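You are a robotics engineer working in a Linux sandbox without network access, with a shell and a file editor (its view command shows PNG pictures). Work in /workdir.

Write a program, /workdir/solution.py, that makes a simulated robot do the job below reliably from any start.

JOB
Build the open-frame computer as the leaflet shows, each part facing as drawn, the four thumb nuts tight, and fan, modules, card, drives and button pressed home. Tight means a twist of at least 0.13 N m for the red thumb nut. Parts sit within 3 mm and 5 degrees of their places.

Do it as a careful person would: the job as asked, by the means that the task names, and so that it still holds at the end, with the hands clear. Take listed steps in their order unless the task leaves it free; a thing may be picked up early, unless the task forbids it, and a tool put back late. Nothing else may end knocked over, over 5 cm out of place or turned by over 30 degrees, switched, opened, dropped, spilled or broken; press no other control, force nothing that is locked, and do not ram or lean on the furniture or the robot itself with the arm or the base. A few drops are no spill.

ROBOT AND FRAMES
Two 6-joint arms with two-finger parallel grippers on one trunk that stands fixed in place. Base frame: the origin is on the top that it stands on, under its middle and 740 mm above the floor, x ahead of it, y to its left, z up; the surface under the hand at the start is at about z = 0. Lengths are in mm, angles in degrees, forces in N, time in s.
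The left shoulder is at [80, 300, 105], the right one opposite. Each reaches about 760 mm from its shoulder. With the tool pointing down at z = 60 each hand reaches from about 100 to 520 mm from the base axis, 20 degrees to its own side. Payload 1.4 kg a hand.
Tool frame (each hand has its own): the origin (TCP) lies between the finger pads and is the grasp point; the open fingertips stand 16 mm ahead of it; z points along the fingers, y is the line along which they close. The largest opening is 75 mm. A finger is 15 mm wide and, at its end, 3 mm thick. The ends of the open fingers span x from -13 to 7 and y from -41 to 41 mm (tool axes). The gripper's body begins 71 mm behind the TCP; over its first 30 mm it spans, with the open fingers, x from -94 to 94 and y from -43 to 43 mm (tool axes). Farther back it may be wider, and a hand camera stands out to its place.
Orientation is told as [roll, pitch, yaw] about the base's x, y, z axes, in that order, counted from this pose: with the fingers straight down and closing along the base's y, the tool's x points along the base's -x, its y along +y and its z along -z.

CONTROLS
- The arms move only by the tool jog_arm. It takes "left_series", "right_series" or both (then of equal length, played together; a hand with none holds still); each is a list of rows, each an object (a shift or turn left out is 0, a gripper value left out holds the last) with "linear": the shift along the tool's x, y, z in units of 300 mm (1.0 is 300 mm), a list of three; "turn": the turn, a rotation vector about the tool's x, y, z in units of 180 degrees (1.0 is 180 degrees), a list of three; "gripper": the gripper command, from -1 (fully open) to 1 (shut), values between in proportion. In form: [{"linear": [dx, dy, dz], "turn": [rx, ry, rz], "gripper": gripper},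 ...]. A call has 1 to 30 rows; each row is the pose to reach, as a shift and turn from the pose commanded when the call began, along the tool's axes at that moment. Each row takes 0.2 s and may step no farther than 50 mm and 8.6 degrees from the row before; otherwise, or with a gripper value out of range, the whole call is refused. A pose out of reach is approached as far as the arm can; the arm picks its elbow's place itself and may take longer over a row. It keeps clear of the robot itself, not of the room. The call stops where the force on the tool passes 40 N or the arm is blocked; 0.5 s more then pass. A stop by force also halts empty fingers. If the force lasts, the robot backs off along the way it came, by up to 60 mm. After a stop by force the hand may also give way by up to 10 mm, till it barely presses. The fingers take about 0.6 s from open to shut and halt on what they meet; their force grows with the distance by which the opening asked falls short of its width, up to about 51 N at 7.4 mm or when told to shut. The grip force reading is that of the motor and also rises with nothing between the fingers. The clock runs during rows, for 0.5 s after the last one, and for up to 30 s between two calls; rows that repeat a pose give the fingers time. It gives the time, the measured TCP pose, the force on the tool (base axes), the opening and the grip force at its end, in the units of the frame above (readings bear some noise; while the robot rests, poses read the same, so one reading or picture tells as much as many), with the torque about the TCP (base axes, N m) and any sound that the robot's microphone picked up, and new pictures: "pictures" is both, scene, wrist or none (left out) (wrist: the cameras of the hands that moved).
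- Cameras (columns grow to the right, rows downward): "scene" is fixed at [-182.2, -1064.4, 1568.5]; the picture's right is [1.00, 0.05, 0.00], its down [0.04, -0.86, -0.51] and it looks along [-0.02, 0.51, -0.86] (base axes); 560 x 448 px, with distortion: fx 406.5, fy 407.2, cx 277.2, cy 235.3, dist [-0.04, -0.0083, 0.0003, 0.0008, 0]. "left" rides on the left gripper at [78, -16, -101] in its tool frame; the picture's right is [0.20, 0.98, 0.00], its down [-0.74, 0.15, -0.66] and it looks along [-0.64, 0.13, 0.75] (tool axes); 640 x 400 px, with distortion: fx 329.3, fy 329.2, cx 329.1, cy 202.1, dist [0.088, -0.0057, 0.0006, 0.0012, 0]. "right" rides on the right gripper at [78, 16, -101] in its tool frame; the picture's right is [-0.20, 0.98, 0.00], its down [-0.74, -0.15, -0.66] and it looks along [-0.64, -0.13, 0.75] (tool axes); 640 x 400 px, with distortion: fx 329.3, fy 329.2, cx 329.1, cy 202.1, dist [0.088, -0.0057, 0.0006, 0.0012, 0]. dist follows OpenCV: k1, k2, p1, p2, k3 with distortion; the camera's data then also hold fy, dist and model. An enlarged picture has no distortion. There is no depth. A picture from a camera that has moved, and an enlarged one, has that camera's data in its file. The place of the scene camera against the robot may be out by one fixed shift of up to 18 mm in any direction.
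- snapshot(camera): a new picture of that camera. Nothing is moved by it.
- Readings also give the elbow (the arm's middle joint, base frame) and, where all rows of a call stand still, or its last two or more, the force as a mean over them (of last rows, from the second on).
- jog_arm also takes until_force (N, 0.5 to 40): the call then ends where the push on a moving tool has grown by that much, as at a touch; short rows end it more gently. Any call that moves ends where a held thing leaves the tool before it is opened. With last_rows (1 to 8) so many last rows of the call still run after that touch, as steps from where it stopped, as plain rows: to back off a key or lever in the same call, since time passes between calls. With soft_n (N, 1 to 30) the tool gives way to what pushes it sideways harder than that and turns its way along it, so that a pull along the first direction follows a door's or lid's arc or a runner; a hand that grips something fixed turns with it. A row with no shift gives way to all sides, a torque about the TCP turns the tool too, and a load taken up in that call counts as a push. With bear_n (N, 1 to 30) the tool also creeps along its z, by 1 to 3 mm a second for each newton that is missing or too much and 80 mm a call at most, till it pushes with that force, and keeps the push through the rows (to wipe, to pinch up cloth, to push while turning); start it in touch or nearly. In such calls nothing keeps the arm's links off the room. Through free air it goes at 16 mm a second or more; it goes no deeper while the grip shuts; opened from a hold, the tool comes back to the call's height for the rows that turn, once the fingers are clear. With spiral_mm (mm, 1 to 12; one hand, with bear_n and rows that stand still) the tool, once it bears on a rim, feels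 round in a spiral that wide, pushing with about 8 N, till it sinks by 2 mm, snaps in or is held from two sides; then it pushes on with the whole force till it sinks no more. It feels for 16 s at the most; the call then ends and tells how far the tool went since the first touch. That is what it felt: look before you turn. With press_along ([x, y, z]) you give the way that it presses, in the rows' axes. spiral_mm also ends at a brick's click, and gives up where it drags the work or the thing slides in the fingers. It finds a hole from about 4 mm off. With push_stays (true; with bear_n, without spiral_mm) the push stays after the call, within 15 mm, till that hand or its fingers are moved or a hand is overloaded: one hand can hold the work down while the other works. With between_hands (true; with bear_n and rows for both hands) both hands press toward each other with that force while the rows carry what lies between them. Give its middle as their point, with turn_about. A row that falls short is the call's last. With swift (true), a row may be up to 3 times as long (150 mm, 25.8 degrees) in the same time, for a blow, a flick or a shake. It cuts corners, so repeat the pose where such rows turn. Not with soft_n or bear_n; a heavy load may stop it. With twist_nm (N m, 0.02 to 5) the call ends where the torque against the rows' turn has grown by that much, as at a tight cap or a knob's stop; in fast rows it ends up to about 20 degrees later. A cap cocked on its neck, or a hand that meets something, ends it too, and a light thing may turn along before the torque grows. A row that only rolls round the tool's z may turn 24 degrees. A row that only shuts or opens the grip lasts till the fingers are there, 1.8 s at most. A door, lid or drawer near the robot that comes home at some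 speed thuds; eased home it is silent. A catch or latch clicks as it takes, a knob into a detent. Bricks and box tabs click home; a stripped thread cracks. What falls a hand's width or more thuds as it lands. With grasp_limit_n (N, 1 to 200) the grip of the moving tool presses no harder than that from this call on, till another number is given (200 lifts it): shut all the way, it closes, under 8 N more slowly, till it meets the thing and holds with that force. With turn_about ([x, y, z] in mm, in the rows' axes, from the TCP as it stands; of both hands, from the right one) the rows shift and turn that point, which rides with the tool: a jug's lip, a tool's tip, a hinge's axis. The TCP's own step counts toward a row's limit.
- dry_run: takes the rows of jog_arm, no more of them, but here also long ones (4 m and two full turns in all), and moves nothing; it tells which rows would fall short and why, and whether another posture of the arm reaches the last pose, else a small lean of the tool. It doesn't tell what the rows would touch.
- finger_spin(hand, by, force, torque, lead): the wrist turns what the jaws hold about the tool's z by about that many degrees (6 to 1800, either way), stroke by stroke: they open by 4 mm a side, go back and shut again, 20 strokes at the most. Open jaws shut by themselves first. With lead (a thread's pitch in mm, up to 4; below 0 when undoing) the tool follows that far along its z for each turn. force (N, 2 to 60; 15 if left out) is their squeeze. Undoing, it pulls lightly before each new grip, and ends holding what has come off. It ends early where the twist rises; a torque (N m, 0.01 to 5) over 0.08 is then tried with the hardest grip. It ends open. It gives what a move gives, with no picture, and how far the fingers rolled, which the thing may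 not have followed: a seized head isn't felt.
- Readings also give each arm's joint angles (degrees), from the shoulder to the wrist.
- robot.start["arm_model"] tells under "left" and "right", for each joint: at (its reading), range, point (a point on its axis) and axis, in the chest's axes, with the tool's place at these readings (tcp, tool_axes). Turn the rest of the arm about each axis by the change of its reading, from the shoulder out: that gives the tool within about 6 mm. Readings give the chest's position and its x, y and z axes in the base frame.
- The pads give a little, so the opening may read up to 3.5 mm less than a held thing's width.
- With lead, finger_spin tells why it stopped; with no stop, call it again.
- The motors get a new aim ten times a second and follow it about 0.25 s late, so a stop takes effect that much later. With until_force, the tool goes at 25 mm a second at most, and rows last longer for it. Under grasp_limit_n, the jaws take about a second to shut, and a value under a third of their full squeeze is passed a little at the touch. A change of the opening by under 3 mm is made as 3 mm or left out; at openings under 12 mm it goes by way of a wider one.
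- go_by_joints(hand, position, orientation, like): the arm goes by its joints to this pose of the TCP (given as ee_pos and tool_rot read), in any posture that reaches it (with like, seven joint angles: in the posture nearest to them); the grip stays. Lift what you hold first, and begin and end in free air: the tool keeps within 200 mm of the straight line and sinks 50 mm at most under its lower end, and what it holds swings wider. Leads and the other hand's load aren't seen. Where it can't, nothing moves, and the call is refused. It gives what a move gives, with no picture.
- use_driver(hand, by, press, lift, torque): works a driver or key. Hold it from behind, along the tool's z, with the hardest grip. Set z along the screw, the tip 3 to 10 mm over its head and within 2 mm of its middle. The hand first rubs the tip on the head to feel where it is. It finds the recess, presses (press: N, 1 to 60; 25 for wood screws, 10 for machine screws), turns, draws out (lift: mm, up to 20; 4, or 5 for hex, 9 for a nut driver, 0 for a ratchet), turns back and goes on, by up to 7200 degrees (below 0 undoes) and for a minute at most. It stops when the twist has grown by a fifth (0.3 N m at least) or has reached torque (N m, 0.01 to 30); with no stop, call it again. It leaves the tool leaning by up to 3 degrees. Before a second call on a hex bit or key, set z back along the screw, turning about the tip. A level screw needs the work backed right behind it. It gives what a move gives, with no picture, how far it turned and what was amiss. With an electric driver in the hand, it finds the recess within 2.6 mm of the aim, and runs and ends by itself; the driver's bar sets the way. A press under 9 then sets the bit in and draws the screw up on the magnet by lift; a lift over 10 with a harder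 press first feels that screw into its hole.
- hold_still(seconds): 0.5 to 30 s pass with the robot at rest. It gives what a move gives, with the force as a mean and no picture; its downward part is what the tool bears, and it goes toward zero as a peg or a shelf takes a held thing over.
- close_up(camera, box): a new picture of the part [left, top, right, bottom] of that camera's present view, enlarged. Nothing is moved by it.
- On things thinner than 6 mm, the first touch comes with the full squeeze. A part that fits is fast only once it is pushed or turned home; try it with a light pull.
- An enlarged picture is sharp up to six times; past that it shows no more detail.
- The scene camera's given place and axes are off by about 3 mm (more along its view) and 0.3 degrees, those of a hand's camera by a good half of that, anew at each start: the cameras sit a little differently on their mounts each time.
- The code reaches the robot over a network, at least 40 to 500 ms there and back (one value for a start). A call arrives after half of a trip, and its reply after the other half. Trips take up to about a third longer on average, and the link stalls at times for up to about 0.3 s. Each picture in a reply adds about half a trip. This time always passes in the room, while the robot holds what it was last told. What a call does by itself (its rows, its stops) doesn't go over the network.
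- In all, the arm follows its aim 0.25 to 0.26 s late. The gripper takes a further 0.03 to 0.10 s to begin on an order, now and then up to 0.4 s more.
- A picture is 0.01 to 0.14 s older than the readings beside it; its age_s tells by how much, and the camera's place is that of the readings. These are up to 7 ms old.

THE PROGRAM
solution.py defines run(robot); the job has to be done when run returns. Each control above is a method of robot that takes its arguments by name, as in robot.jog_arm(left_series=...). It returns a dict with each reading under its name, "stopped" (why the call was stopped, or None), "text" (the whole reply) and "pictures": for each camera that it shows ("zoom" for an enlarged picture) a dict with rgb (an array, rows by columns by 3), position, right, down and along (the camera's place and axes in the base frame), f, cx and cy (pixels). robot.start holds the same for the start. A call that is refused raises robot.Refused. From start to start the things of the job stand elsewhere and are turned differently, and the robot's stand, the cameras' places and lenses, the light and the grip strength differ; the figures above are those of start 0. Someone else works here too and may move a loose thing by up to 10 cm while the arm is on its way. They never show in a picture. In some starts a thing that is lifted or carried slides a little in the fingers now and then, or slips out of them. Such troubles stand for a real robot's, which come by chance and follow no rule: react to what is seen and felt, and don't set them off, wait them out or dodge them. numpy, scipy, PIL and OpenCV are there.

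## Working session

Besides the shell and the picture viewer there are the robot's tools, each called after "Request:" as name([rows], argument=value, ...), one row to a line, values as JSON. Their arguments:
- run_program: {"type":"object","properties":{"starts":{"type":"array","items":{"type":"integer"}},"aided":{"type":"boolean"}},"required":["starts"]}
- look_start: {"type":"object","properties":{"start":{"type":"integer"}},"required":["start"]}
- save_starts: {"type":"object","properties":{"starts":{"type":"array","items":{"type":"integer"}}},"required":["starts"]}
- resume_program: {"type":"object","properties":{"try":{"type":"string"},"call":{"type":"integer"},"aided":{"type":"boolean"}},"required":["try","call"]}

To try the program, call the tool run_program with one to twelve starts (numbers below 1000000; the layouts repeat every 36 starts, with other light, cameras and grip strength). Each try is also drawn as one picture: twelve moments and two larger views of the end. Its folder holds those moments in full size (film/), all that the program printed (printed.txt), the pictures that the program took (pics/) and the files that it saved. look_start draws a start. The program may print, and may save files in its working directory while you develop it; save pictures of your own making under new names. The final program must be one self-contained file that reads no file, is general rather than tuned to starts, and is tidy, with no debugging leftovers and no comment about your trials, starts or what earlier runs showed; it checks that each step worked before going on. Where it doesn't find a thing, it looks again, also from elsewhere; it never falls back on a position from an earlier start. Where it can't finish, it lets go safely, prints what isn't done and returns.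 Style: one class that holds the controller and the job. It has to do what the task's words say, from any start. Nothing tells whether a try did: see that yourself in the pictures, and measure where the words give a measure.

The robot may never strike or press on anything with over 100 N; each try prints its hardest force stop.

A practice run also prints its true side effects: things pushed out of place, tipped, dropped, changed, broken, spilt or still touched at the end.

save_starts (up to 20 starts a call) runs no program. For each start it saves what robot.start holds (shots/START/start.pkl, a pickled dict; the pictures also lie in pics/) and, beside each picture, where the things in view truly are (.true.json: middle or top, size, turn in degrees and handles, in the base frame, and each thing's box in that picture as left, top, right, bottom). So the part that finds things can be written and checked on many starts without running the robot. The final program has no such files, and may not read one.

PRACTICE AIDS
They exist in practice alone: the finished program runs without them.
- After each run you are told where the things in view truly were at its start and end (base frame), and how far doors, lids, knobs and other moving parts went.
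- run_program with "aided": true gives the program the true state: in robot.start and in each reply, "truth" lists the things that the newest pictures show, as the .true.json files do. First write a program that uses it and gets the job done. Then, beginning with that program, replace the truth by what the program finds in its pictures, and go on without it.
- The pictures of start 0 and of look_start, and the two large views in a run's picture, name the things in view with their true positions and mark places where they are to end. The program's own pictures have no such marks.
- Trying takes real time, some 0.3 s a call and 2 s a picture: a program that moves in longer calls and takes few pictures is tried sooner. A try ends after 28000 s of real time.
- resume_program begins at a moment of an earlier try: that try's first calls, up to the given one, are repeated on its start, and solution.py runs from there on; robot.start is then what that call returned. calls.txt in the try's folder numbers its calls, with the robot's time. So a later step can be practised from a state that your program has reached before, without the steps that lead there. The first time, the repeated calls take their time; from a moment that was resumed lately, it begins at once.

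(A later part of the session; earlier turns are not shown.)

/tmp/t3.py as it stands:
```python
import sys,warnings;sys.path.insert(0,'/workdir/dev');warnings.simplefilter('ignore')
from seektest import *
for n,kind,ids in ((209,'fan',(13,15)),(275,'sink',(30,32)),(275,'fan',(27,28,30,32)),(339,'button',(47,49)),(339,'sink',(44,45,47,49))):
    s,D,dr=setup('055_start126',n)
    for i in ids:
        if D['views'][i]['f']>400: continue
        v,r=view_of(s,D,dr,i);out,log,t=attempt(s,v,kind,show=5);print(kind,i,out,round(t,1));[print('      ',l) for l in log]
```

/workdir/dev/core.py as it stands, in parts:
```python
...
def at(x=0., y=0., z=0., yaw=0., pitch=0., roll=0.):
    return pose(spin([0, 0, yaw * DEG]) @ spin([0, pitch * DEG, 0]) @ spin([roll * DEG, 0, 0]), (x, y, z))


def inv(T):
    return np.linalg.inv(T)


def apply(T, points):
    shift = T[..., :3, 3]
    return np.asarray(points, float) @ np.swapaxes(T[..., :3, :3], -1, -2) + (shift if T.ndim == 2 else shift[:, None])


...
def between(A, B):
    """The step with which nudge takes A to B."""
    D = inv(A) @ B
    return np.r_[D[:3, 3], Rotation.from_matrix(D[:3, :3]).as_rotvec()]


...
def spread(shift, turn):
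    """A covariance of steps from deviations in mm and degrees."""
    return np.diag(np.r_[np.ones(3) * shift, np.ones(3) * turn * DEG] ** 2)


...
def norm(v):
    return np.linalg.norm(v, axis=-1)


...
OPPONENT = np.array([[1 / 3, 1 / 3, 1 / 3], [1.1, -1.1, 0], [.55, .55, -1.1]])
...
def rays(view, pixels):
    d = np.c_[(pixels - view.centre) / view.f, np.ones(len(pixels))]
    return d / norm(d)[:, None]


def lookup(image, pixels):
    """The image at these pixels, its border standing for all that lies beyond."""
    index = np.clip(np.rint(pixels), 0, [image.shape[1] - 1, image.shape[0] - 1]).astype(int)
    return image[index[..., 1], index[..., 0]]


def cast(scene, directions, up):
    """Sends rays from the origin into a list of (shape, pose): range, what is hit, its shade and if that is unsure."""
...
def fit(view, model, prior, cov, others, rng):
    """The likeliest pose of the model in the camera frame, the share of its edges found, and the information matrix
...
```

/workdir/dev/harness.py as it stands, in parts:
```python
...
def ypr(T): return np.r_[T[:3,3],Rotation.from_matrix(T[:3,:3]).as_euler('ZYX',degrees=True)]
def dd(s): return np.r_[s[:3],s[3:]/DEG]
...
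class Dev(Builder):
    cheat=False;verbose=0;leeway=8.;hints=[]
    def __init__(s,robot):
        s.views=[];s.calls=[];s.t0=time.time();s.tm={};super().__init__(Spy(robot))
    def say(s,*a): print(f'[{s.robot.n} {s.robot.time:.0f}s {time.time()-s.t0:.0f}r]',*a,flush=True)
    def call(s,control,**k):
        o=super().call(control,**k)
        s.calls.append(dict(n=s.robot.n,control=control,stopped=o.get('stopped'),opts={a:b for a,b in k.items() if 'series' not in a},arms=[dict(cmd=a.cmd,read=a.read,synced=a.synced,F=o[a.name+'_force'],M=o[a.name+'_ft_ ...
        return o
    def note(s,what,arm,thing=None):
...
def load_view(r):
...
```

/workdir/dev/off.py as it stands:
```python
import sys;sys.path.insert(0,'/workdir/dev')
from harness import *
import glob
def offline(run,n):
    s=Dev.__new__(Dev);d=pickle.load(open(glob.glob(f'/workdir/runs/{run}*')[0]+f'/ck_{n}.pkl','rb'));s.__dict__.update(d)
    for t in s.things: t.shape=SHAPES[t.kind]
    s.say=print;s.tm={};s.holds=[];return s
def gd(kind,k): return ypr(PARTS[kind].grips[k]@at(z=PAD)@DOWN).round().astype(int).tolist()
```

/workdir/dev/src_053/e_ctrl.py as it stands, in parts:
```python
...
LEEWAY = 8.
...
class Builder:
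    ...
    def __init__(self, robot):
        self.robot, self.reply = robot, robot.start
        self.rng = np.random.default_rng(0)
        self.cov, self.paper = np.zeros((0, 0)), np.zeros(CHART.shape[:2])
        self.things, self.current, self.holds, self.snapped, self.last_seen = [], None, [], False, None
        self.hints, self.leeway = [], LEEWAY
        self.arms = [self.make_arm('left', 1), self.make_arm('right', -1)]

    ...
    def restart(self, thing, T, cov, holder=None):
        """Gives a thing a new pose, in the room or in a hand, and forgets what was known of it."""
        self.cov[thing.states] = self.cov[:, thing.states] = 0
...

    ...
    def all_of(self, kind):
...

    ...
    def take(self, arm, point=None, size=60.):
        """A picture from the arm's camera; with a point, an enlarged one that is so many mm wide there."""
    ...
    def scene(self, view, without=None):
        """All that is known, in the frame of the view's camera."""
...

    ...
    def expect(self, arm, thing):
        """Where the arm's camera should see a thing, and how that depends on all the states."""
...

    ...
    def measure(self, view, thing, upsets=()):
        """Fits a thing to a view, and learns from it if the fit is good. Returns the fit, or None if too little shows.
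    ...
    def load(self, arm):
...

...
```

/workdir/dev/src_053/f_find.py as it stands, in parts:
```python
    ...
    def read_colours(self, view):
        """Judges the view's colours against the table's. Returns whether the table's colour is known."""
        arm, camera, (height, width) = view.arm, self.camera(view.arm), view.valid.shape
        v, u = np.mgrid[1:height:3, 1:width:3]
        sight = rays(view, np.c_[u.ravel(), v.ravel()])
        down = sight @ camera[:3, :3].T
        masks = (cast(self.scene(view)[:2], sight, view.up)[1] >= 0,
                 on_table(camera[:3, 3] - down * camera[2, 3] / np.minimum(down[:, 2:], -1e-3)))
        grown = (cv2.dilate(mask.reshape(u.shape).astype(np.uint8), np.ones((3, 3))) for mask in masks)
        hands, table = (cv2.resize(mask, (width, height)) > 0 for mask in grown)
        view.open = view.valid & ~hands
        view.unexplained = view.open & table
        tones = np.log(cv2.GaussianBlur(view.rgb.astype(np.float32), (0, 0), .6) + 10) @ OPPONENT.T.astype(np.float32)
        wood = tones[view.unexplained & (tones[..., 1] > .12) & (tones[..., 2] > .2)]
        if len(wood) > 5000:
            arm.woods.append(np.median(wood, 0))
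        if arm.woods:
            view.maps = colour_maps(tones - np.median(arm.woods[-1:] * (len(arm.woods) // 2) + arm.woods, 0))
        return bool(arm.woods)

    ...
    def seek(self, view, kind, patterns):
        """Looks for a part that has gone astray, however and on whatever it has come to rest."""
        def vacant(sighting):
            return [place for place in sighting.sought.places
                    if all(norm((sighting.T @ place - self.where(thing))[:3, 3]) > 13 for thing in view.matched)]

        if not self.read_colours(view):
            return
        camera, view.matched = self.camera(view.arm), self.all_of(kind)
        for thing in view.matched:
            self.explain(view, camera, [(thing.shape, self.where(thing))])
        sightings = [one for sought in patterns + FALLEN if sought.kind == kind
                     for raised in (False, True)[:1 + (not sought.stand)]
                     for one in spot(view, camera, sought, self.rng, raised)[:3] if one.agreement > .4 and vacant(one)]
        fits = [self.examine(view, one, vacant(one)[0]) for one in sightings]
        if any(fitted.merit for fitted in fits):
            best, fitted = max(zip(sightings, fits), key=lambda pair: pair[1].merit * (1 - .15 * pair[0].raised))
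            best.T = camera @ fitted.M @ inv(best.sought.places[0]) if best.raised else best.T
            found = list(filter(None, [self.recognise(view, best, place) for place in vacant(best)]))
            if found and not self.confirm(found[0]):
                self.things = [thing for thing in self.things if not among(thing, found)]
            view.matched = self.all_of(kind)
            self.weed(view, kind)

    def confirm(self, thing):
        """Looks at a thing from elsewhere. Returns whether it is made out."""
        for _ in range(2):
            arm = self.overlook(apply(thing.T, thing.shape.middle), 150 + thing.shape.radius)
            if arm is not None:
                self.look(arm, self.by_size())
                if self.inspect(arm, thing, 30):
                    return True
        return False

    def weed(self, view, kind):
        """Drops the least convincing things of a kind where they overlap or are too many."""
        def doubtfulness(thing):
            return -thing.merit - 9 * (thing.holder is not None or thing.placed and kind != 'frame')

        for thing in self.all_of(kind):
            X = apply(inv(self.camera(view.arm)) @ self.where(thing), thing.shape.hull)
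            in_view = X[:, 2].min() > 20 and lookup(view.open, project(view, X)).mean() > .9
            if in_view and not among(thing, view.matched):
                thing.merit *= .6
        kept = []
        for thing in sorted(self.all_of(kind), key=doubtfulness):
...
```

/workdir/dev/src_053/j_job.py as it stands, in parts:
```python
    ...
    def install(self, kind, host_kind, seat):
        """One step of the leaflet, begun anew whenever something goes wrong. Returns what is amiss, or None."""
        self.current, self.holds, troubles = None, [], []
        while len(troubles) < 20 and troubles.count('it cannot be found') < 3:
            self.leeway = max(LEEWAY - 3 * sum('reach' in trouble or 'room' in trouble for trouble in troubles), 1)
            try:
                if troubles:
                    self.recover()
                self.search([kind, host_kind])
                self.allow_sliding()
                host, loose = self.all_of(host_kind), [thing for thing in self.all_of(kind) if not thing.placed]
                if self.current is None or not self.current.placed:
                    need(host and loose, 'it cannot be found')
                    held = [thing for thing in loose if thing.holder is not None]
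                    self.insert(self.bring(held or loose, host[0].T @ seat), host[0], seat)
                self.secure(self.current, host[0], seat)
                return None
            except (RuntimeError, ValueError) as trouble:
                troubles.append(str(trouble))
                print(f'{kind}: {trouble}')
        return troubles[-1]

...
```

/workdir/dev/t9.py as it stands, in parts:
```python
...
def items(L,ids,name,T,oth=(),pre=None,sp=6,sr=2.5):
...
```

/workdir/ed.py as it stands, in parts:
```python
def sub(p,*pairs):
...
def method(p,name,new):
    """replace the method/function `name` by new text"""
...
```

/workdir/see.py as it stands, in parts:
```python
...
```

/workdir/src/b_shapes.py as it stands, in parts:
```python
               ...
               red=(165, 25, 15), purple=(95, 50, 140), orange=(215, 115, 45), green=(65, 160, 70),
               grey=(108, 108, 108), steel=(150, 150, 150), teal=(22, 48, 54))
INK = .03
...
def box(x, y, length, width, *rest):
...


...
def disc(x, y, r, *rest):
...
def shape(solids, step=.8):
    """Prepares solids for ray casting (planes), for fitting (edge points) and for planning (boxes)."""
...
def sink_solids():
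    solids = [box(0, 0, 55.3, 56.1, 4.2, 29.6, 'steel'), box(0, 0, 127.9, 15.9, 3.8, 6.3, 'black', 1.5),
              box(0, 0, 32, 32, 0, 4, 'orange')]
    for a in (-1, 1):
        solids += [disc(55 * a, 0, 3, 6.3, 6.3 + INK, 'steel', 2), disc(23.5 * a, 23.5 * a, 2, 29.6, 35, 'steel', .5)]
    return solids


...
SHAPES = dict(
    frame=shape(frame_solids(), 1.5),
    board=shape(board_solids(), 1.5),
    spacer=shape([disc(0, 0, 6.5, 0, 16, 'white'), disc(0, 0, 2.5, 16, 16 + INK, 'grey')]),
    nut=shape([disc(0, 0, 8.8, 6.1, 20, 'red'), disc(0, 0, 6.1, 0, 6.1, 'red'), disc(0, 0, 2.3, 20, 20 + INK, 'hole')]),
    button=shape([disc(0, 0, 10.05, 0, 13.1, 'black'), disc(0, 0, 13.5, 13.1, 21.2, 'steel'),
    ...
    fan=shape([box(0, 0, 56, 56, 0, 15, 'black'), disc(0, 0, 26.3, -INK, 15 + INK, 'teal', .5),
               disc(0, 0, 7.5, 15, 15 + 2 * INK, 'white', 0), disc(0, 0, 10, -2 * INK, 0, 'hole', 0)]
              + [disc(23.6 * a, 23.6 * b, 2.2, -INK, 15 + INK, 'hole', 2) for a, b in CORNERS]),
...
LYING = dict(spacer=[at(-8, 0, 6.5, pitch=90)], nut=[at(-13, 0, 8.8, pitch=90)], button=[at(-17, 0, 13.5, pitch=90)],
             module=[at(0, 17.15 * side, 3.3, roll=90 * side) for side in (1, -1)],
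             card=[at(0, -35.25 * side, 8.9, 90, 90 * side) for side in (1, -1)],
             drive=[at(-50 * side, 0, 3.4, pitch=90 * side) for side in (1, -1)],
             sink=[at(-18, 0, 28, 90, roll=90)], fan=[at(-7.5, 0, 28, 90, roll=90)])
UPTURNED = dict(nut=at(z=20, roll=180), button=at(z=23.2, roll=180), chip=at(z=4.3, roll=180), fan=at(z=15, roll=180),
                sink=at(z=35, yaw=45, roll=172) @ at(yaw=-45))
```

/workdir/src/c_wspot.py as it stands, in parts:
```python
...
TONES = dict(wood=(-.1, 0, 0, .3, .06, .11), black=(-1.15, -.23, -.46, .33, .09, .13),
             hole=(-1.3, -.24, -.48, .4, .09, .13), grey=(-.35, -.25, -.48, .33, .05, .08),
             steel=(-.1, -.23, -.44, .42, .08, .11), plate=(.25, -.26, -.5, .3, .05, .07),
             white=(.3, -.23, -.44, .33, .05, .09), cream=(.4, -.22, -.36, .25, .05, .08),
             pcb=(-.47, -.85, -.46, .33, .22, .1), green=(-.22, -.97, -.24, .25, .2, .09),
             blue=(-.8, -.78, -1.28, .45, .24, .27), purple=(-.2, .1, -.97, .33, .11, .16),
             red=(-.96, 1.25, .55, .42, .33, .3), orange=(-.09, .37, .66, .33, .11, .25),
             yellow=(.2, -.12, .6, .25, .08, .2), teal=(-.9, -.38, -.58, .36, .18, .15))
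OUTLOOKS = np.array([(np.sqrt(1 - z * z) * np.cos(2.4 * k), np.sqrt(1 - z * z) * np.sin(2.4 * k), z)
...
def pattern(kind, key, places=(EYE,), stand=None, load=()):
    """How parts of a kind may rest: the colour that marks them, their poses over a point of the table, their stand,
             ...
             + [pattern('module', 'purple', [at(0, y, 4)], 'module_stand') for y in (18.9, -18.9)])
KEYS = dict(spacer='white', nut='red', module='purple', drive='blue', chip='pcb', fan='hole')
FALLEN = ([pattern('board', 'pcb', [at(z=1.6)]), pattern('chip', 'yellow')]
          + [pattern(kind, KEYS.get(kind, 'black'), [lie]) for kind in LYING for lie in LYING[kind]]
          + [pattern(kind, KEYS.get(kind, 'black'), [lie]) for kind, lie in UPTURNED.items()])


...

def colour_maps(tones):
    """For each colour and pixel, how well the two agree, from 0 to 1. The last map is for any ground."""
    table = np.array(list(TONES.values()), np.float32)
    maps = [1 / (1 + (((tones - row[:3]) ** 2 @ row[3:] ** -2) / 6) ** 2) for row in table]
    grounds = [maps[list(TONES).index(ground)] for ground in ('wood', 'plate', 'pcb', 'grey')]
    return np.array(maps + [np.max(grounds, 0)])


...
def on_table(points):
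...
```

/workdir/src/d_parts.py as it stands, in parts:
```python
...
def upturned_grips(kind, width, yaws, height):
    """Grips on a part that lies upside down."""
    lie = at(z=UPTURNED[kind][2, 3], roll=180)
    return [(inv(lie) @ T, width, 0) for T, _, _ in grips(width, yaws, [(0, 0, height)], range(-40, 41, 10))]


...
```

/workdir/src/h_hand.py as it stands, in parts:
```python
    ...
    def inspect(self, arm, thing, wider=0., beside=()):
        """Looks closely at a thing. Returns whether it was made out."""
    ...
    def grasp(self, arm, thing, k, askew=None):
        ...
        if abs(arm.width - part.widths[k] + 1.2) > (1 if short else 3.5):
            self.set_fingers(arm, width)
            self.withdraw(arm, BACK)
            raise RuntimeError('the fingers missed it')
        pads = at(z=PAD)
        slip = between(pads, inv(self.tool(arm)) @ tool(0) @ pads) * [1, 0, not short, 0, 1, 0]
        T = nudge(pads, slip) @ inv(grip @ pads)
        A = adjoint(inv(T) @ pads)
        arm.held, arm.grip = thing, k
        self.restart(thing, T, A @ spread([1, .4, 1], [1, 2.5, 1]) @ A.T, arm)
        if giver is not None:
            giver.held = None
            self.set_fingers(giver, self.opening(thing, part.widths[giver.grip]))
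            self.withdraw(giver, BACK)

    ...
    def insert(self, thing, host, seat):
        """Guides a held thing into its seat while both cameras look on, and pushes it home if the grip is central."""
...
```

View /tmp/m.png

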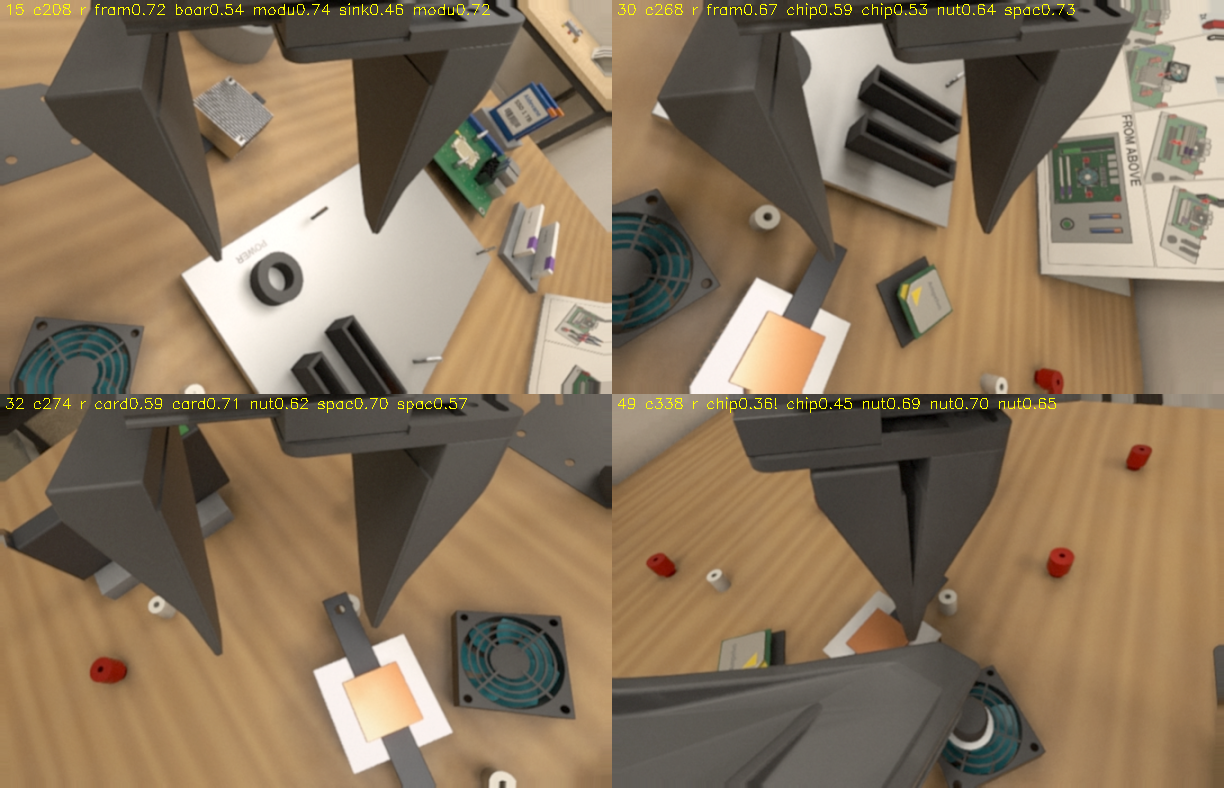

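```bash
cd /workdir && cat > /tmp/e4.py <<'EOF'
from ed import *
sub('src/b_shapes.py',("disc(0, 0, 10, -2 * INK, 0, 'hole', 0)","disc(0, 0, 10, -2 * INK, 0, 'black', 0)"),
("box(0, 0, 32, 32, 0, 4, 'orange')","box(0, 0, 32, 32, 0, 4, 'copper')"),
("teal=(22, 48, 54))","teal=(22, 48, 54), copper=(200, 120, 75))"),
("""UPTURNED = dict(nut=at(z=20, roll=180), button=at(z=23.2, roll=180), chip=at(z=4.3, roll=180), fan=at(z=15, roll=180),
                sink=at(z=35, yaw=45, roll=172) @ at(yaw=-45))
""","""UPTURNED = dict(nut=at(z=20, roll=180), button=at(z=23.2, roll=180), chip=at(0, 0, 4.3, 90, roll=180),
                fan=at(z=15, roll=180), sink=at(z=34.5, roll=180))
"""))
sub('src/c_wspot.py',("teal=(-.9, -.38, -.58, .36, .18, .15))","teal=(-.9, -.38, -.58, .36, .18, .15),\n             copper=(0, .17, .12, .45, .15, .22))\nDARK = [list(TONES).index(colour) for colour in ('black', 'hole', 'teal')]"),
("""KEYS = dict(spacer='white', nut='red', module='purple', drive='blue', chip='pcb', fan='hole')
FALLEN = ([pattern('board', 'pcb', [at(z=1.6)]), pattern('chip', 'yellow')]
          + [pattern(kind, KEYS.get(kind, 'black'), [lie]) for kind in LYING for lie in LYING[kind]]
          + [pattern(kind, KEYS.get(kind, 'black'), [lie]) for kind, lie in UPTURNED.items()])
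""","""KEYS = dict(spacer='white', nut='red', module='purple', drive='blue', chip='pcb')
FALLEN = ([pattern('board', 'pcb', [at(z=1.6)]), pattern('chip', 'yellow')]
          + [pattern(kind, KEYS.get(kind, 'black'), [lie]) for kind in LYING for lie in LYING[kind]])
ON_PINS = at(yaw=45, roll=-8) @ at(yaw=-45)
TUMBLED = [pattern(kind, KEYS.get(kind, 'black'), [lie @ ON_PINS if kind == 'sink' else lie])
           for kind, lie in UPTURNED.items()]
"""),
("""def colour_maps(tones):""",'''def pixel_mask(view, test):
    """The pixels whose lines of sight pass a test, and those next to them."""
    height, width = view.valid.shape
    v, u = np.mgrid[1:height:3, 1:width:3]
    passed = test(rays(view, np.c_[u.ravel(), v.ravel()])).reshape(u.shape).astype(np.uint8)
    return cv2.resize(cv2.dilate(passed, np.ones((3, 3))), (width, height)) > 0


def mismatches(view, model, poses, others):
    """For each pose of a model in the camera frame, how far the colours that it would show are from those seen."""
    pixels = np.argwhere(view.valid[::4, ::4])[:, ::-1] * 4
    _, hits, shades, _ = zip(*(cast([(model, M)] + others, rays(view, pixels), view.up) for M in poses))
    own = (np.array(hits) // 1000 == 0).any(0)
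    errors = np.log((np.array(shades)[:, own] + 10) / (lookup(view.rgb, pixels[own]) + 10.)) @ OPPONENT.T
    return norm(errors - np.median(errors, 1, keepdims=True)).mean(1)


def colour_maps(tones):'''))
sub('src/d_parts.py',("""    lie = at(z=UPTURNED[kind][2, 3], roll=180)
    return [(inv(lie) @ T, width, 0) for""","""    return [(UPTURNED[kind] @ T, width, 0) for"""))
sub('src/f_find.py',("""        arm, camera, (height, width) = view.arm, self.camera(view.arm), view.valid.shape
        v, u = np.mgrid[1:height:3, 1:width:3]
        sight = rays(view, np.c_[u.ravel(), v.ravel()])
        down = sight @ camera[:3, :3].T
        masks = (cast(self.scene(view)[:2], sight, view.up)[1] >= 0,
                 on_table(camera[:3, 3] - down * camera[2, 3] / np.minimum(down[:, 2:], -1e-3)))
        grown = (cv2.dilate(mask.reshape(u.shape).astype(np.uint8), np.ones((3, 3))) for mask in masks)
        hands, table = (cv2.resize(mask, (width, height)) > 0 for mask in grown)
        view.open = view.valid & ~hands
        view.unexplained = view.open & table
""","""        def meets_table(sight):
            down = sight @ camera[:3, :3].T
            return on_table(camera[:3, 3] - down * camera[2, 3] / np.minimum(down[:, 2:], -1e-3))

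        arm, camera = view.arm, self.camera(view.arm)
        view.open = view.valid & ~pixel_mask(view, lambda sight: cast(self.scene(view)[:2], sight, view.up)[1] >= 0)
        view.unexplained = view.open & pixel_mask(view, meets_table)
"""),
("""        camera, view.matched = self.camera(view.arm), self.all_of(kind)
""","""        camera, view.matched = self.camera(view.arm), self.all_of(kind)
        view.maps[DARK] *= 1 - .5 * pixel_mask(view, lambda sight: cast(self.scene(view), sight, view.up)[2].max(1) < 55)
"""),
("for sought in patterns + FALLEN if sought.kind == kind","for sought in patterns + FALLEN + TUMBLED * self.handled if sought.kind == kind"),
("""                if self.inspect(arm, thing, 30):
                    return True
        return False
""",'''                if self.inspect(arm, thing, 30):
                    if self.handled and thing.kind in UPTURNED:
                        self.tell_side(arm, thing)
                    return True
        return False

    def tell_side(self, arm, thing):
        """Takes a thing to lie the other way up if the colours of a close view suit that better."""
        view = self.take(arm, apply(thing.T, thing.shape.middle), 2 * thing.shape.radius + 30)
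        M, others = self.expect(arm, thing)[0], self.scene(view, thing)
        found = fit(view, thing.shape, M @ UPTURNED[thing.kind], spread(2, 3), others, self.rng)
        if found is not None and found.good and mismatches(view, thing.shape, [M, found.M], others).argmin():
            self.restart(thing, self.camera(arm) @ found.M, spread(2, 2))
            self.measure(view, thing)
'''))
sub('src/e_ctrl.py',("self.hints, self.leeway = [], LEEWAY","self.hints, self.leeway, self.handled = [], LEEWAY, False"))
sub('src/h_hand.py',("        arm.held, arm.grip = thing, k\n","        arm.held, arm.grip, self.handled = thing, k, True\n"))
sub('src/j_job.py',("self.current, self.holds, troubles = None, [], []","self.current, self.holds, self.handled, troubles = None, [], False, []"))
sub('dev/harness.py',("cheat=False;","cheat=False;handled=True;"))
EOF
python /tmp/e4.py && ./mk.sh && python /tmp/t3.py 2>&1 | grep -v "(0.0, .*'R'" ; cat > /tmp/t5.py <<'EOF'
import sys,warnings;sys.path.insert(0,'/workdir/dev');warnings.simplefilter('ignore')
from off import *
rng=np.random.default_rng(0)
print(ypr(TUMBLED[-1].places[0]),apply(TUMBLED[-1].places[0],[(23.5,23.5,35),(-23.5,-23.5,35),(27.6,-28,29.6),(-27.6,28,29.6)])[:,2])
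def test(r,kind,M):
    v=load_view(r);m=SHAPES[kind];others=[x for x in v.scene if not(x[0] is m and norm(x[1][:3,3]-M[:3,3])<12)]
    a=fit(v,m,M,spread(2,3),others,rng)
    if a is None or not a.good: return None
    f=fit(v,m,a.M@UPTURNED[kind],spread(2,3),others,rng)
    if f is None: return 'none'
    x=mismatches(v,m,[a.M,f.M],others);return f"{x[0]:.2f}/{x[1]:.2f} s{a.score:.2f}/{f.score:.2f}{'' if f.good else 'b'}{' WRONG' if x[1]<x[0] and f.good else ''}"
D=pickle.load(open('runs/055_start126/log.pkl','rb'))
for kind,W,ids in (('fan',at(209.7,-278.6,15,136.4,0,180),(12,14,16)),('sink',at(281.3,-305.7,34.8,73.7,5.5,174.3),(29,31,33)),('button',at(213.9,-277.5,38.2,0,0,180),(46,48,50))):
    print(kind,'inverted',[test(D['views'][i],kind,inv(D['views'][i]['camera'])@W) for i in ids])
for run in ('052_start125','052_start126','052_start127','052_start130','052_start131','052_start86'):
    D=pickle.load(open(f'runs/{run}/log.pkl','rb'))
    for kind in UPTURNED:
        out=[]
        for r in D['views']:
            for f in r['fits']:
                if f[0]==kind and r['f']>450 and f[3] and (r['camera']@f[1])[2,3]<16 and len(out)<3 and len(r['fits'])==1: out.append(test(r,kind,f[1]))
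        print(run,kind,out)
EOF
python /tmp/t5.py
```

```text
fan 13 [array([ 209.7, -278.6,   15. ,   46.4,   -0. , -180. ])] 5.3
       (0.5, 0.82, '-', [210, -278, 15, 45, 0, 180])
       (0.48, 0.79, '-', [209, -279, 15, -43, 0, 180])
       (0.48, 0.79, '-', [209, -279, 15, -45, 0, 180])
       (0.48, 0.79, 'R', [210, -277, 20, 136, 15, -170])
       (0.48, 0.78, 'R', [211, -280, 13, -41, 7, 180])
fan 15 [array([ 209.2, -278.8,    0. ,   46. ,   -0. ,   -0. ])] 3.5
       (0.36, 0.69, 'R', [210, -280, 13, -130, -9, 169])
       (0.36, 0.68, '-', [207, -278, 0, 47, 0, 0])
       (0.35, 0.67, '-', [205, -278, 15, -146, 0, -180])
       (0.35, 0.66, '-', [209, -278, 0, -132, 0, 0])
       (0.35, 0.66, '-', [206, -278, 15, -145, 0, 180])
sink 30 [] 6.0
       (0.27, 0.62, '-', [280, -302, 0, 63, 0, 0])
sink 32 [] 5.3
       (0.0, 0.91, '-', [53, -351, 28, 40, 0, 90])
       (0.0, 0.8, '-', [70, -361, 0, 76, 0, 0])
fan 30 [array([ 209.9, -279.7,   18. ,   45.8,   -1. ,  174.6])] 4.8
       (0.27, 0.64, 'R', [221, -282, 12, 46, 4, -179])
fan 32 [array([ 209.7, -279.9,   15. , -134. ,    0. , -180. ])] 3.9
       (0.44, 0.72, '-', [208, -279, 15, -130, 0, -180])
       (0.44, 0.71, '-', [211, -280, 15, 138, 0, 180])
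       (0.44, 0.7, '-', [211, -280, 15, 138, 0, 180])
button 47 [array([ 215. , -281.9,   36.7,  139.3,    2. , -178.3])] 3.2
       (0.4, 0.78, 'R', [226, -305, 21, 139, 0, 180])
button 49 [array([ 213.9, -277.5,   42.8,   97.4,   11.7,  178.9])] 1.9
       (0.49, 0.79, 'R', [216, -283, 21, 98, 0, 180])
       (0.45, 0.75, 'R', [215, -283, 22, -33, 0, 180])
       (0.0, 0.61, '-', [506, -467, 14, -8, 90, 0])
sink 47 [array([ 281.8, -306.3,   34.3,   74.1,    5.1,  174.5])] 4.3
       (0.4, 0.82, 'R', [287, -318, 31, 72, 9, -172])
       (0.33, 0.67, '-', [281, -310, 34, 78, 6, 174])
sink 49 [] 4.4
       (0.0, 0.66, '-', [221, -330, 28, 135, 0, 90])
[  0.     0.    34.5   -0.28   5.65 174.32] [-0.16 -0.16 -0.28 10.66]
fan inverted ['0.45/0.54 s0.64/0.64', '0.46/0.55 s0.55/0.56', '0.43/0.57 s0.50/0.50']
sink inverted ['0.34/0.64 s0.57/0.39', '0.29/0.40 s0.61/0.46', '0.21/0.47 s0.63/0.32b']
button inverted ['0.47/0.77 s0.46/0.20b', '0.55/0.82 s0.44/0.21b', '0.78/0.86 s0.55/0.51b']
052_start125 nut ['0.35/0.40 s0.80/0.51', '0.42/0.48 s0.78/0.46', '0.47/0.57 s0.82/0.41']
052_start125 button ['0.38/0.85 s0.76/0.39', '0.38/0.82 s0.73/0.38', '0.46/0.87 s0.71/0.38']
052_start125 chip ['0.33/0.44 s0.79/0.76', '0.37/0.46 s0.73/0.69', '0.37/0.45 s0.73/0.61']
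052_start125 fan ['0.51/0.54 s0.67/0.68', '0.51/0.54 s0.69/0.69', '0.53/0.55 s0.66/0.65']
052_start125 sink ['0.42/0.73 s0.55/0.22b', '0.44/0.72 s0.52/0.23b', '0.45/0.67 s0.55/0.25b']
052_start126 nut ['0.37/0.48 s0.80/0.41', '0.41/0.50 s0.83/0.31b', '0.45/0.51 s0.83/0.30b']
052_start126 button ['0.24/0.49 s0.81/0.64', '0.24/0.49 s0.80/0.64', '0.24/0.49 s0.80/0.61']
052_start126 chip ['0.31/0.43 s0.75/0.71', '0.33/0.46 s0.80/0.68', '0.35/0.47 s0.73/0.60']
052_start126 fan ['0.48/0.51 s0.68/0.68', '0.50/0.53 s0.69/0.69', '0.53/0.54 s0.66/0.66']
052_start126 sink ['0.40/0.77 s0.54/0.28b', '0.60/0.74 s0.58/0.33b', '0.60/0.74 s0.52/0.30b']
052_start127 nut ['0.34/0.44 s0.82/0.28b', '0.35/0.46 s0.83/0.30b', '0.37/0.49 s0.83/0.27b']
052_start127 button ['0.35/0.89 s0.78/0.36', '0.40/0.82 s0.77/0.31b', '0.46/0.80 s0.73/0.30b']
052_start127 chip ['0.30/0.38 s0.79/0.80', '0.31/0.38 s0.78/0.78', '0.33/0.39 s0.82/0.73']
052_start127 fan ['0.48/0.53 s0.66/0.65', '0.48/0.51 s0.67/0.67', '0.49/0.51 s0.65/0.65']
052_start127 sink ['0.63/0.75 s0.58/0.31b', '0.62/0.77 s0.55/0.32b', '0.60/0.76 s0.53/0.31b']
052_start130 nut ['0.44/0.51 s0.78/0.31b', '0.46/0.54 s0.83/0.30b', '0.50/0.58 s0.83/0.29b']
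052_start130 button ['0.34/0.85 s0.78/0.37', '0.38/0.83 s0.77/0.33b', '0.45/0.80 s0.73/0.32b']
052_start130 chip ['0.29/0.42 s0.81/0.69', '0.29/0.43 s0.79/0.67', '0.32/0.46 s0.75/0.64']
052_start130 fan ['0.48/0.52 s0.66/0.67', '0.49/0.53 s0.68/0.68', '0.50/0.53 s0.65/0.65']
052_start130 sink ['0.46/0.75 s0.54/0.30b', '0.45/0.74 s0.51/0.26b', '0.41/0.76 s0.53/0.26b']
052_start131 nut ['0.44/0.52 s0.78/0.39', '0.46/0.55 s0.81/0.36', '0.54/0.58 s0.83/0.33b']
052_start131 button ['0.33/0.87 s0.78/0.36', '0.36/0.86 s0.76/0.32b', '0.42/0.86 s0.73/0.30b']
052_start131 chip ['0.30/0.39 s0.81/0.82', '0.32/0.39 s0.78/0.79', '0.35/0.40 s0.80/0.72']
052_start131 fan ['0.43/0.45 s0.67/0.67', '0.47/0.48 s0.66/0.66', '0.48/0.49 s0.62/0.62']
052_start131 sink ['0.69/0.79 s0.58/0.34', '0.69/0.78 s0.57/0.36', '0.67/0.80 s0.61/0.32b']
052_start86 nut ['0.19/0.19 s0.81/0.83 WRONG', '0.41/0.42 s0.83/0.49', '0.49/0.48 s0.81/0.45 WRONG']
052_start86 button ['0.34/0.83 s0.69/0.36', '0.37/0.84 s0.68/0.31b', '0.41/0.84 s0.68/0.27b']
052_start86 chip ['0.37/0.41 s0.78/0.77', '0.39/0.43 s0.78/0.79', '0.42/0.44 s0.73/0.74']
052_start86 fan ['0.43/0.45 s0.64/0.64', '0.45/0.46 s0.64/0.64', '0.47/0.47 s0.60/0.61']
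052_start86 sink ['0.62/0.76 s0.59/0.32b', '0.59/0.76 s0.52/0.32b', '0.58/0.74 s0.53/0.27b']
```

```bash
cd /workdir && python - <<'EOF'
from ed import *
sub('src/c_wspot.py',("return norm(errors - np.median(errors, 1, keepdims=True)).mean(1)","return (norm(errors - np.median(errors, 1, keepdims=True)) ** 3).mean(1)"))
EOF
./mk.sh; python /tmp/t5.py | grep -v "button\|sink \["; python see.py 055_start126 3 .8 23-29 31 33
```

```text
[  0.     0.    34.5   -0.28   5.65 174.32] [-0.16 -0.16 -0.28 10.66]
fan inverted ['0.24/0.40 s0.64/0.64', '0.26/0.38 s0.55/0.56', '0.23/0.42 s0.50/0.50']
sink inverted ['0.11/0.46 s0.57/0.39', '0.13/0.25 s0.61/0.46', '0.07/0.35 s0.63/0.32b']
052_start125 nut ['0.19/0.25 s0.80/0.51', '0.28/0.38 s0.78/0.46', '0.28/0.50 s0.82/0.41']
052_start125 chip ['0.30/0.45 s0.79/0.76', '0.35/0.42 s0.73/0.69', '0.39/0.48 s0.73/0.61']
052_start125 fan ['0.28/0.36 s0.67/0.68', '0.31/0.37 s0.69/0.69', '0.35/0.38 s0.66/0.65']
052_start126 nut ['0.24/0.54 s0.80/0.41', '0.20/0.55 s0.83/0.31b', '0.17/0.54 s0.83/0.30b']
052_start126 chip ['0.32/0.47 s0.75/0.71', '0.33/0.47 s0.80/0.68', '0.36/0.48 s0.73/0.60']
052_start126 fan ['0.32/0.40 s0.68/0.68', '0.35/0.42 s0.69/0.69', '0.39/0.43 s0.66/0.66']
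052_start127 nut ['0.16/0.46 s0.82/0.28b', '0.13/0.53 s0.83/0.30b', '0.11/0.65 s0.83/0.27b']
052_start127 chip ['0.37/0.44 s0.79/0.80', '0.42/0.48 s0.78/0.78', '0.44/0.48 s0.82/0.73']
052_start127 fan ['0.24/0.35 s0.66/0.65', '0.25/0.33 s0.67/0.67', '0.27/0.31 s0.65/0.65']
052_start130 nut ['0.33/0.46 s0.78/0.31b', '0.25/0.57 s0.83/0.30b', '0.23/0.69 s0.83/0.29b']
052_start130 chip ['0.27/0.47 s0.81/0.69', '0.27/0.48 s0.79/0.67', '0.31/0.52 s0.75/0.64']
052_start130 fan ['0.29/0.39 s0.66/0.67', '0.30/0.41 s0.68/0.68', '0.32/0.42 s0.65/0.65']
052_start131 nut ['0.40/0.54 s0.78/0.39', '0.37/0.52 s0.81/0.36', '0.31/0.64 s0.83/0.33b']
052_start131 chip ['0.32/0.40 s0.81/0.82', '0.38/0.43 s0.78/0.79', '0.42/0.46 s0.80/0.72']
052_start131 fan ['0.29/0.35 s0.67/0.67', '0.30/0.35 s0.66/0.66', '0.35/0.36 s0.62/0.62']
052_start86 nut ['0.30/0.20 s0.81/0.83 WRONG', '0.33/0.27 s0.83/0.49 WRONG', '0.48/0.38 s0.81/0.45 WRONG']
052_start86 chip ['0.32/0.33 s0.78/0.77', '0.36/0.37 s0.78/0.79', '0.42/0.40 s0.73/0.74 WRONG']
052_start86 fan ['0.24/0.29 s0.64/0.64', '0.30/0.32 s0.64/0.64', '0.34/0.33 s0.60/0.61 WRONG']
```

View /tmp/m.png

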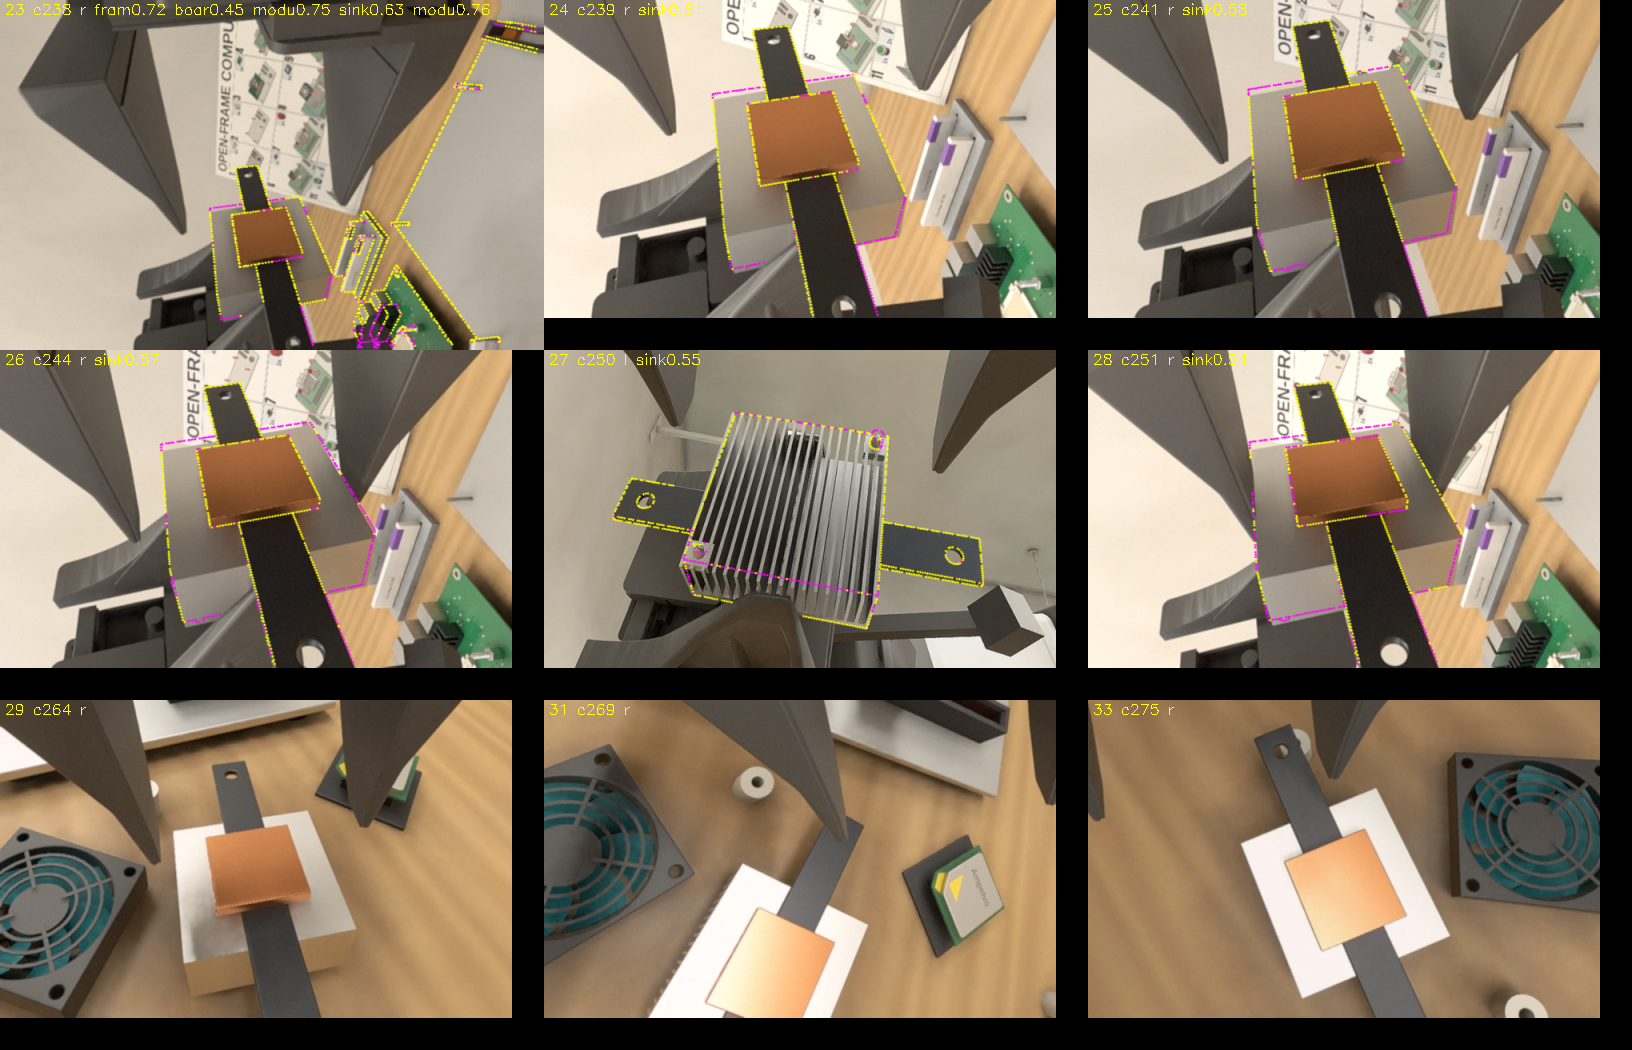

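```bash
cd /workdir && python - <<'EOF'
from ed import *
method('src/c_wspot.py','mismatches','''
def mismatches(view, model, poses, others):
    """For two poses of a model in the camera frame, how far the view's colours are from theirs where they differ."""
    pixels = np.argwhere(view.valid[::4, ::4])[:, ::-1] * 4
    _, hits, shades, _ = zip(*(cast([(model, M)] + others, rays(view, pixels), view.up) for M in poses))
    errors = np.log((np.array(shades) + 10) / (lookup(view.rgb, pixels) + 10.)) @ OPPONENT.T
    telling, own = norm(errors[0] - errors[1]) > .5, (np.array(hits) // 1000 == 0).all(0)
    return (norm(errors[:, telling] - np.median(errors[:, own], (0, 1))).sum(1) + 10) / (telling.sum() + 10)
''')
EOF
./mk.sh; sed -i 's/if x\[1\]<x\[0\] and f.good/if x[1]\/f.score<x[0]\/a.score and f.good/' /tmp/t5.py; python /tmp/t5.py | grep -v "sink \['0.*b'\]"
cat > /tmp/t6.py <<'EOF'
import sys,warnings;sys.path.insert(0,'/workdir/dev');warnings.simplefilter('ignore')
from off import *
rng=np.random.default_rng(0)
def model(b0=4.2,cu=32,cz=4,r0=3.8,r1=6.3,top=29.6,L=55.3):
    s=[box(0,0,L,56.1,b0,top,'steel'),box(0,0,127.9,15.9,r0,r1,'black',1.5),box(0,0,cu,cu,0,cz,'copper')]
    for a in(-1,1): s+=[disc(55*a,0,3,r1,r1+INK,'steel',2),disc(23.5*a,23.5*a,2,top,35,'steel',.5)]
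    return shape(s)
def case(r,M):
    v=load_view(r);m=SHAPES['sink'];return v,M,[x for x in v.scene if not(x[0] is m and norm(x[1][:3,3]-M[:3,3])<12)]
D=pickle.load(open('runs/055_start126/log.pkl','rb'));W=at(281.3,-305.7,34.8,73.7,5.5,174.3)
A=[case(D['views'][i],inv(D['views'][i]['camera'])@W) for i in(29,31,33)]+[case(D['views'][i],D['views'][i]['fits'][0][1]) for i in(24,25,26,28)]
B=[]
for run in ('052_start125','052_start126','052_start127','052_start130'):
    D=pickle.load(open(f'runs/{run}/log.pkl','rb'));L=[(r,f[1]) for r in D['views'] for f in r['fits'] if f[0]=='sink' and r['f']>450 and f[3]]
    B+=[case(*x) for x in L[:18:3]]
ref=None
for p in [{},dict(b0=5.3),dict(b0=6.3),dict(b0=7.3),dict(b0=8.3),dict(b0=6.3,cu=31),dict(b0=6.3,cu=33),dict(b0=6.3,cz=3),dict(b0=6.3,cz=5)]:
    m=model(**p);F=[[fit(v,m,M,spread(1,1),o,rng) for v,M,o in S] for S in(A,B)]
    ref=ref or F[1];d=np.array([dd(between(a.M,b.M)) for a,b in zip(ref,F[1])])
    print(p,[round(np.mean([f.score for f in S if f]),3) for S in F],d.mean(0),np.abs(d).mean(0))
EOF
python /tmp/t6.py
```

```text
[  0.     0.    34.5   -0.28   5.65 174.32] [-0.16 -0.16 -0.28 10.66]
fan inverted ['0.19/1.13 s0.64/0.64', '0.21/1.04 s0.55/0.56', '0.19/1.08 s0.50/0.50']
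sink inverted ['0.32/0.96 s0.57/0.39', '0.46/0.69 s0.61/0.46', '0.35/0.86 s0.63/0.32b']
button inverted ['0.49/0.83 s0.46/0.20b', '0.59/0.91 s0.44/0.21b', '0.83/1.12 s0.55/0.51b']
052_start125 nut ['1.01/1.21 s0.80/0.51', '0.94/1.30 s0.78/0.46', '0.69/1.40 s0.82/0.41']
052_start125 button ['0.39/1.00 s0.76/0.39', '0.42/0.96 s0.73/0.38', '0.56/0.95 s0.71/0.38']
052_start125 chip ['0.72/0.86 s0.79/0.76', '0.73/0.81 s0.73/0.69', '0.70/0.85 s0.73/0.61']
052_start125 fan ['0.61/1.01 s0.67/0.68', '0.66/0.97 s0.69/0.69', '0.77/0.92 s0.66/0.65']
052_start126 nut ['0.72/1.51 s0.80/0.41', '0.66/1.40 s0.83/0.31b', '0.71/1.44 s0.83/0.30b']
052_start126 button ['0.34/0.90 s0.81/0.64', '0.33/0.91 s0.80/0.64', '0.34/0.90 s0.80/0.61']
052_start126 chip ['0.67/0.93 s0.75/0.71', '0.67/0.91 s0.80/0.68', '0.70/0.88 s0.73/0.60']
052_start126 fan ['0.65/1.06 s0.68/0.68', '0.71/1.06 s0.69/0.69', '0.76/1.01 s0.66/0.66']
052_start127 nut ['0.74/1.35 s0.82/0.28b', '0.62/1.48 s0.83/0.30b', '0.58/1.52 s0.83/0.27b']
052_start127 button ['0.39/1.04 s0.78/0.36', '0.45/0.98 s0.77/0.31b', '0.50/0.95 s0.73/0.30b']
052_start127 chip ['0.63/0.87 s0.79/0.80', '0.65/0.84 s0.78/0.78', '0.68/0.81 s0.82/0.73']
052_start127 fan ['0.59/1.12 s0.66/0.65', '0.63/1.06 s0.67/0.67', '0.72/1.00 s0.65/0.65']
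052_start130 nut ['0.88/1.34 s0.78/0.31b', '0.74/1.38 s0.83/0.30b', '0.70/1.44 s0.83/0.29b']
052_start130 button ['0.39/0.99 s0.78/0.37', '0.43/0.98 s0.77/0.33b', '0.49/0.93 s0.73/0.32b']
052_start130 chip ['0.65/0.93 s0.81/0.69', '0.66/0.93 s0.79/0.67', '0.67/0.91 s0.75/0.64']
052_start130 fan ['0.57/1.05 s0.66/0.67', '0.61/1.12 s0.68/0.68', '0.68/1.14 s0.65/0.65']
052_start131 nut ['0.66/1.06 s0.78/0.39', '0.82/1.41 s0.81/0.36', '0.76/1.46 s0.83/0.33b']
052_start131 button ['0.40/1.01 s0.78/0.36', '0.45/0.96 s0.76/0.32b', '0.52/0.92 s0.73/0.30b']
052_start131 chip ['0.67/0.85 s0.81/0.82', '0.68/0.82 s0.78/0.79', '0.73/0.76 s0.80/0.72']
052_start131 fan ['0.67/1.04 s0.67/0.67', '0.70/1.00 s0.66/0.66', '0.79/0.95 s0.62/0.62']
052_start86 nut ['1.38/1.32 s0.81/0.83 WRONG', '1.16/1.12 s0.83/0.49', '1.18/1.06 s0.81/0.45']
052_start86 button ['0.40/0.98 s0.69/0.36', '0.42/0.97 s0.68/0.31b', '0.52/0.94 s0.68/0.27b']
052_start86 chip ['0.72/0.79 s0.78/0.77', '0.73/0.78 s0.78/0.79', '0.79/0.73 s0.73/0.74 WRONG']
052_start86 fan ['0.70/1.02 s0.64/0.64', '0.80/0.98 s0.64/0.64', '0.86/0.95 s0.60/0.61']
{} [np.float64(0.587), np.float64(0.548)] [-0. -0.  0.  0. -0. -0.] [0. 0. 0. 0. 0. 0.]
{'b0': 5.3} [np.float64(0.641), np.float64(0.556)] [ 0.03  0.06  0.19  0.04 -0.02 -0.1 ] [0.29 0.15 0.3  0.2  0.23 0.11]
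{'b0': 6.3} [np.float64(0.639), np.float64(0.595)] [-0.11  0.08  0.09  0.09  0.12 -0.05] [0.29 0.15 0.21 0.17 0.22 0.17]
{'b0': 7.3} [np.float64(0.616), np.float64(0.553)] [-0.26  0.01 -0.22  0.1   0.13  0.04] [0.7  0.14 0.24 0.5  0.54 0.18]
{'b0': 8.3} [np.float64(0.588), np.float64(0.515)] [-0.18  0.04 -0.07  0.19  0.11  0.05] [0.41 0.15 0.22 0.24 0.28 0.18]
{'b0': 6.3, 'cu': 31} [np.float64(0.579), np.float64(0.595)] [-0.13  0.07  0.1   0.08  0.07 -0.02] [0.27 0.13 0.18 0.17 0.17 0.12]
{'b0': 6.3, 'cu': 33} [np.float64(0.563), np.float64(0.6)] [-0.27  0.05  0.14  0.11  0.   -0.02] [0.36 0.15 0.24 0.18 0.22 0.13]
{'b0': 6.3, 'cz': 3} [np.float64(0.65), np.float64(0.596)] [-0.12  0.08  0.11  0.11  0.11 -0.08] [0.26 0.17 0.2  0.21 0.21 0.17]
{'b0': 6.3, 'cz': 5} [np.float64(0.642), np.float64(0.594)] [-0.13  0.06  0.08  0.1   0.06 -0.02] [0.26 0.14 0.19 0.19 0.16 0.13]
```

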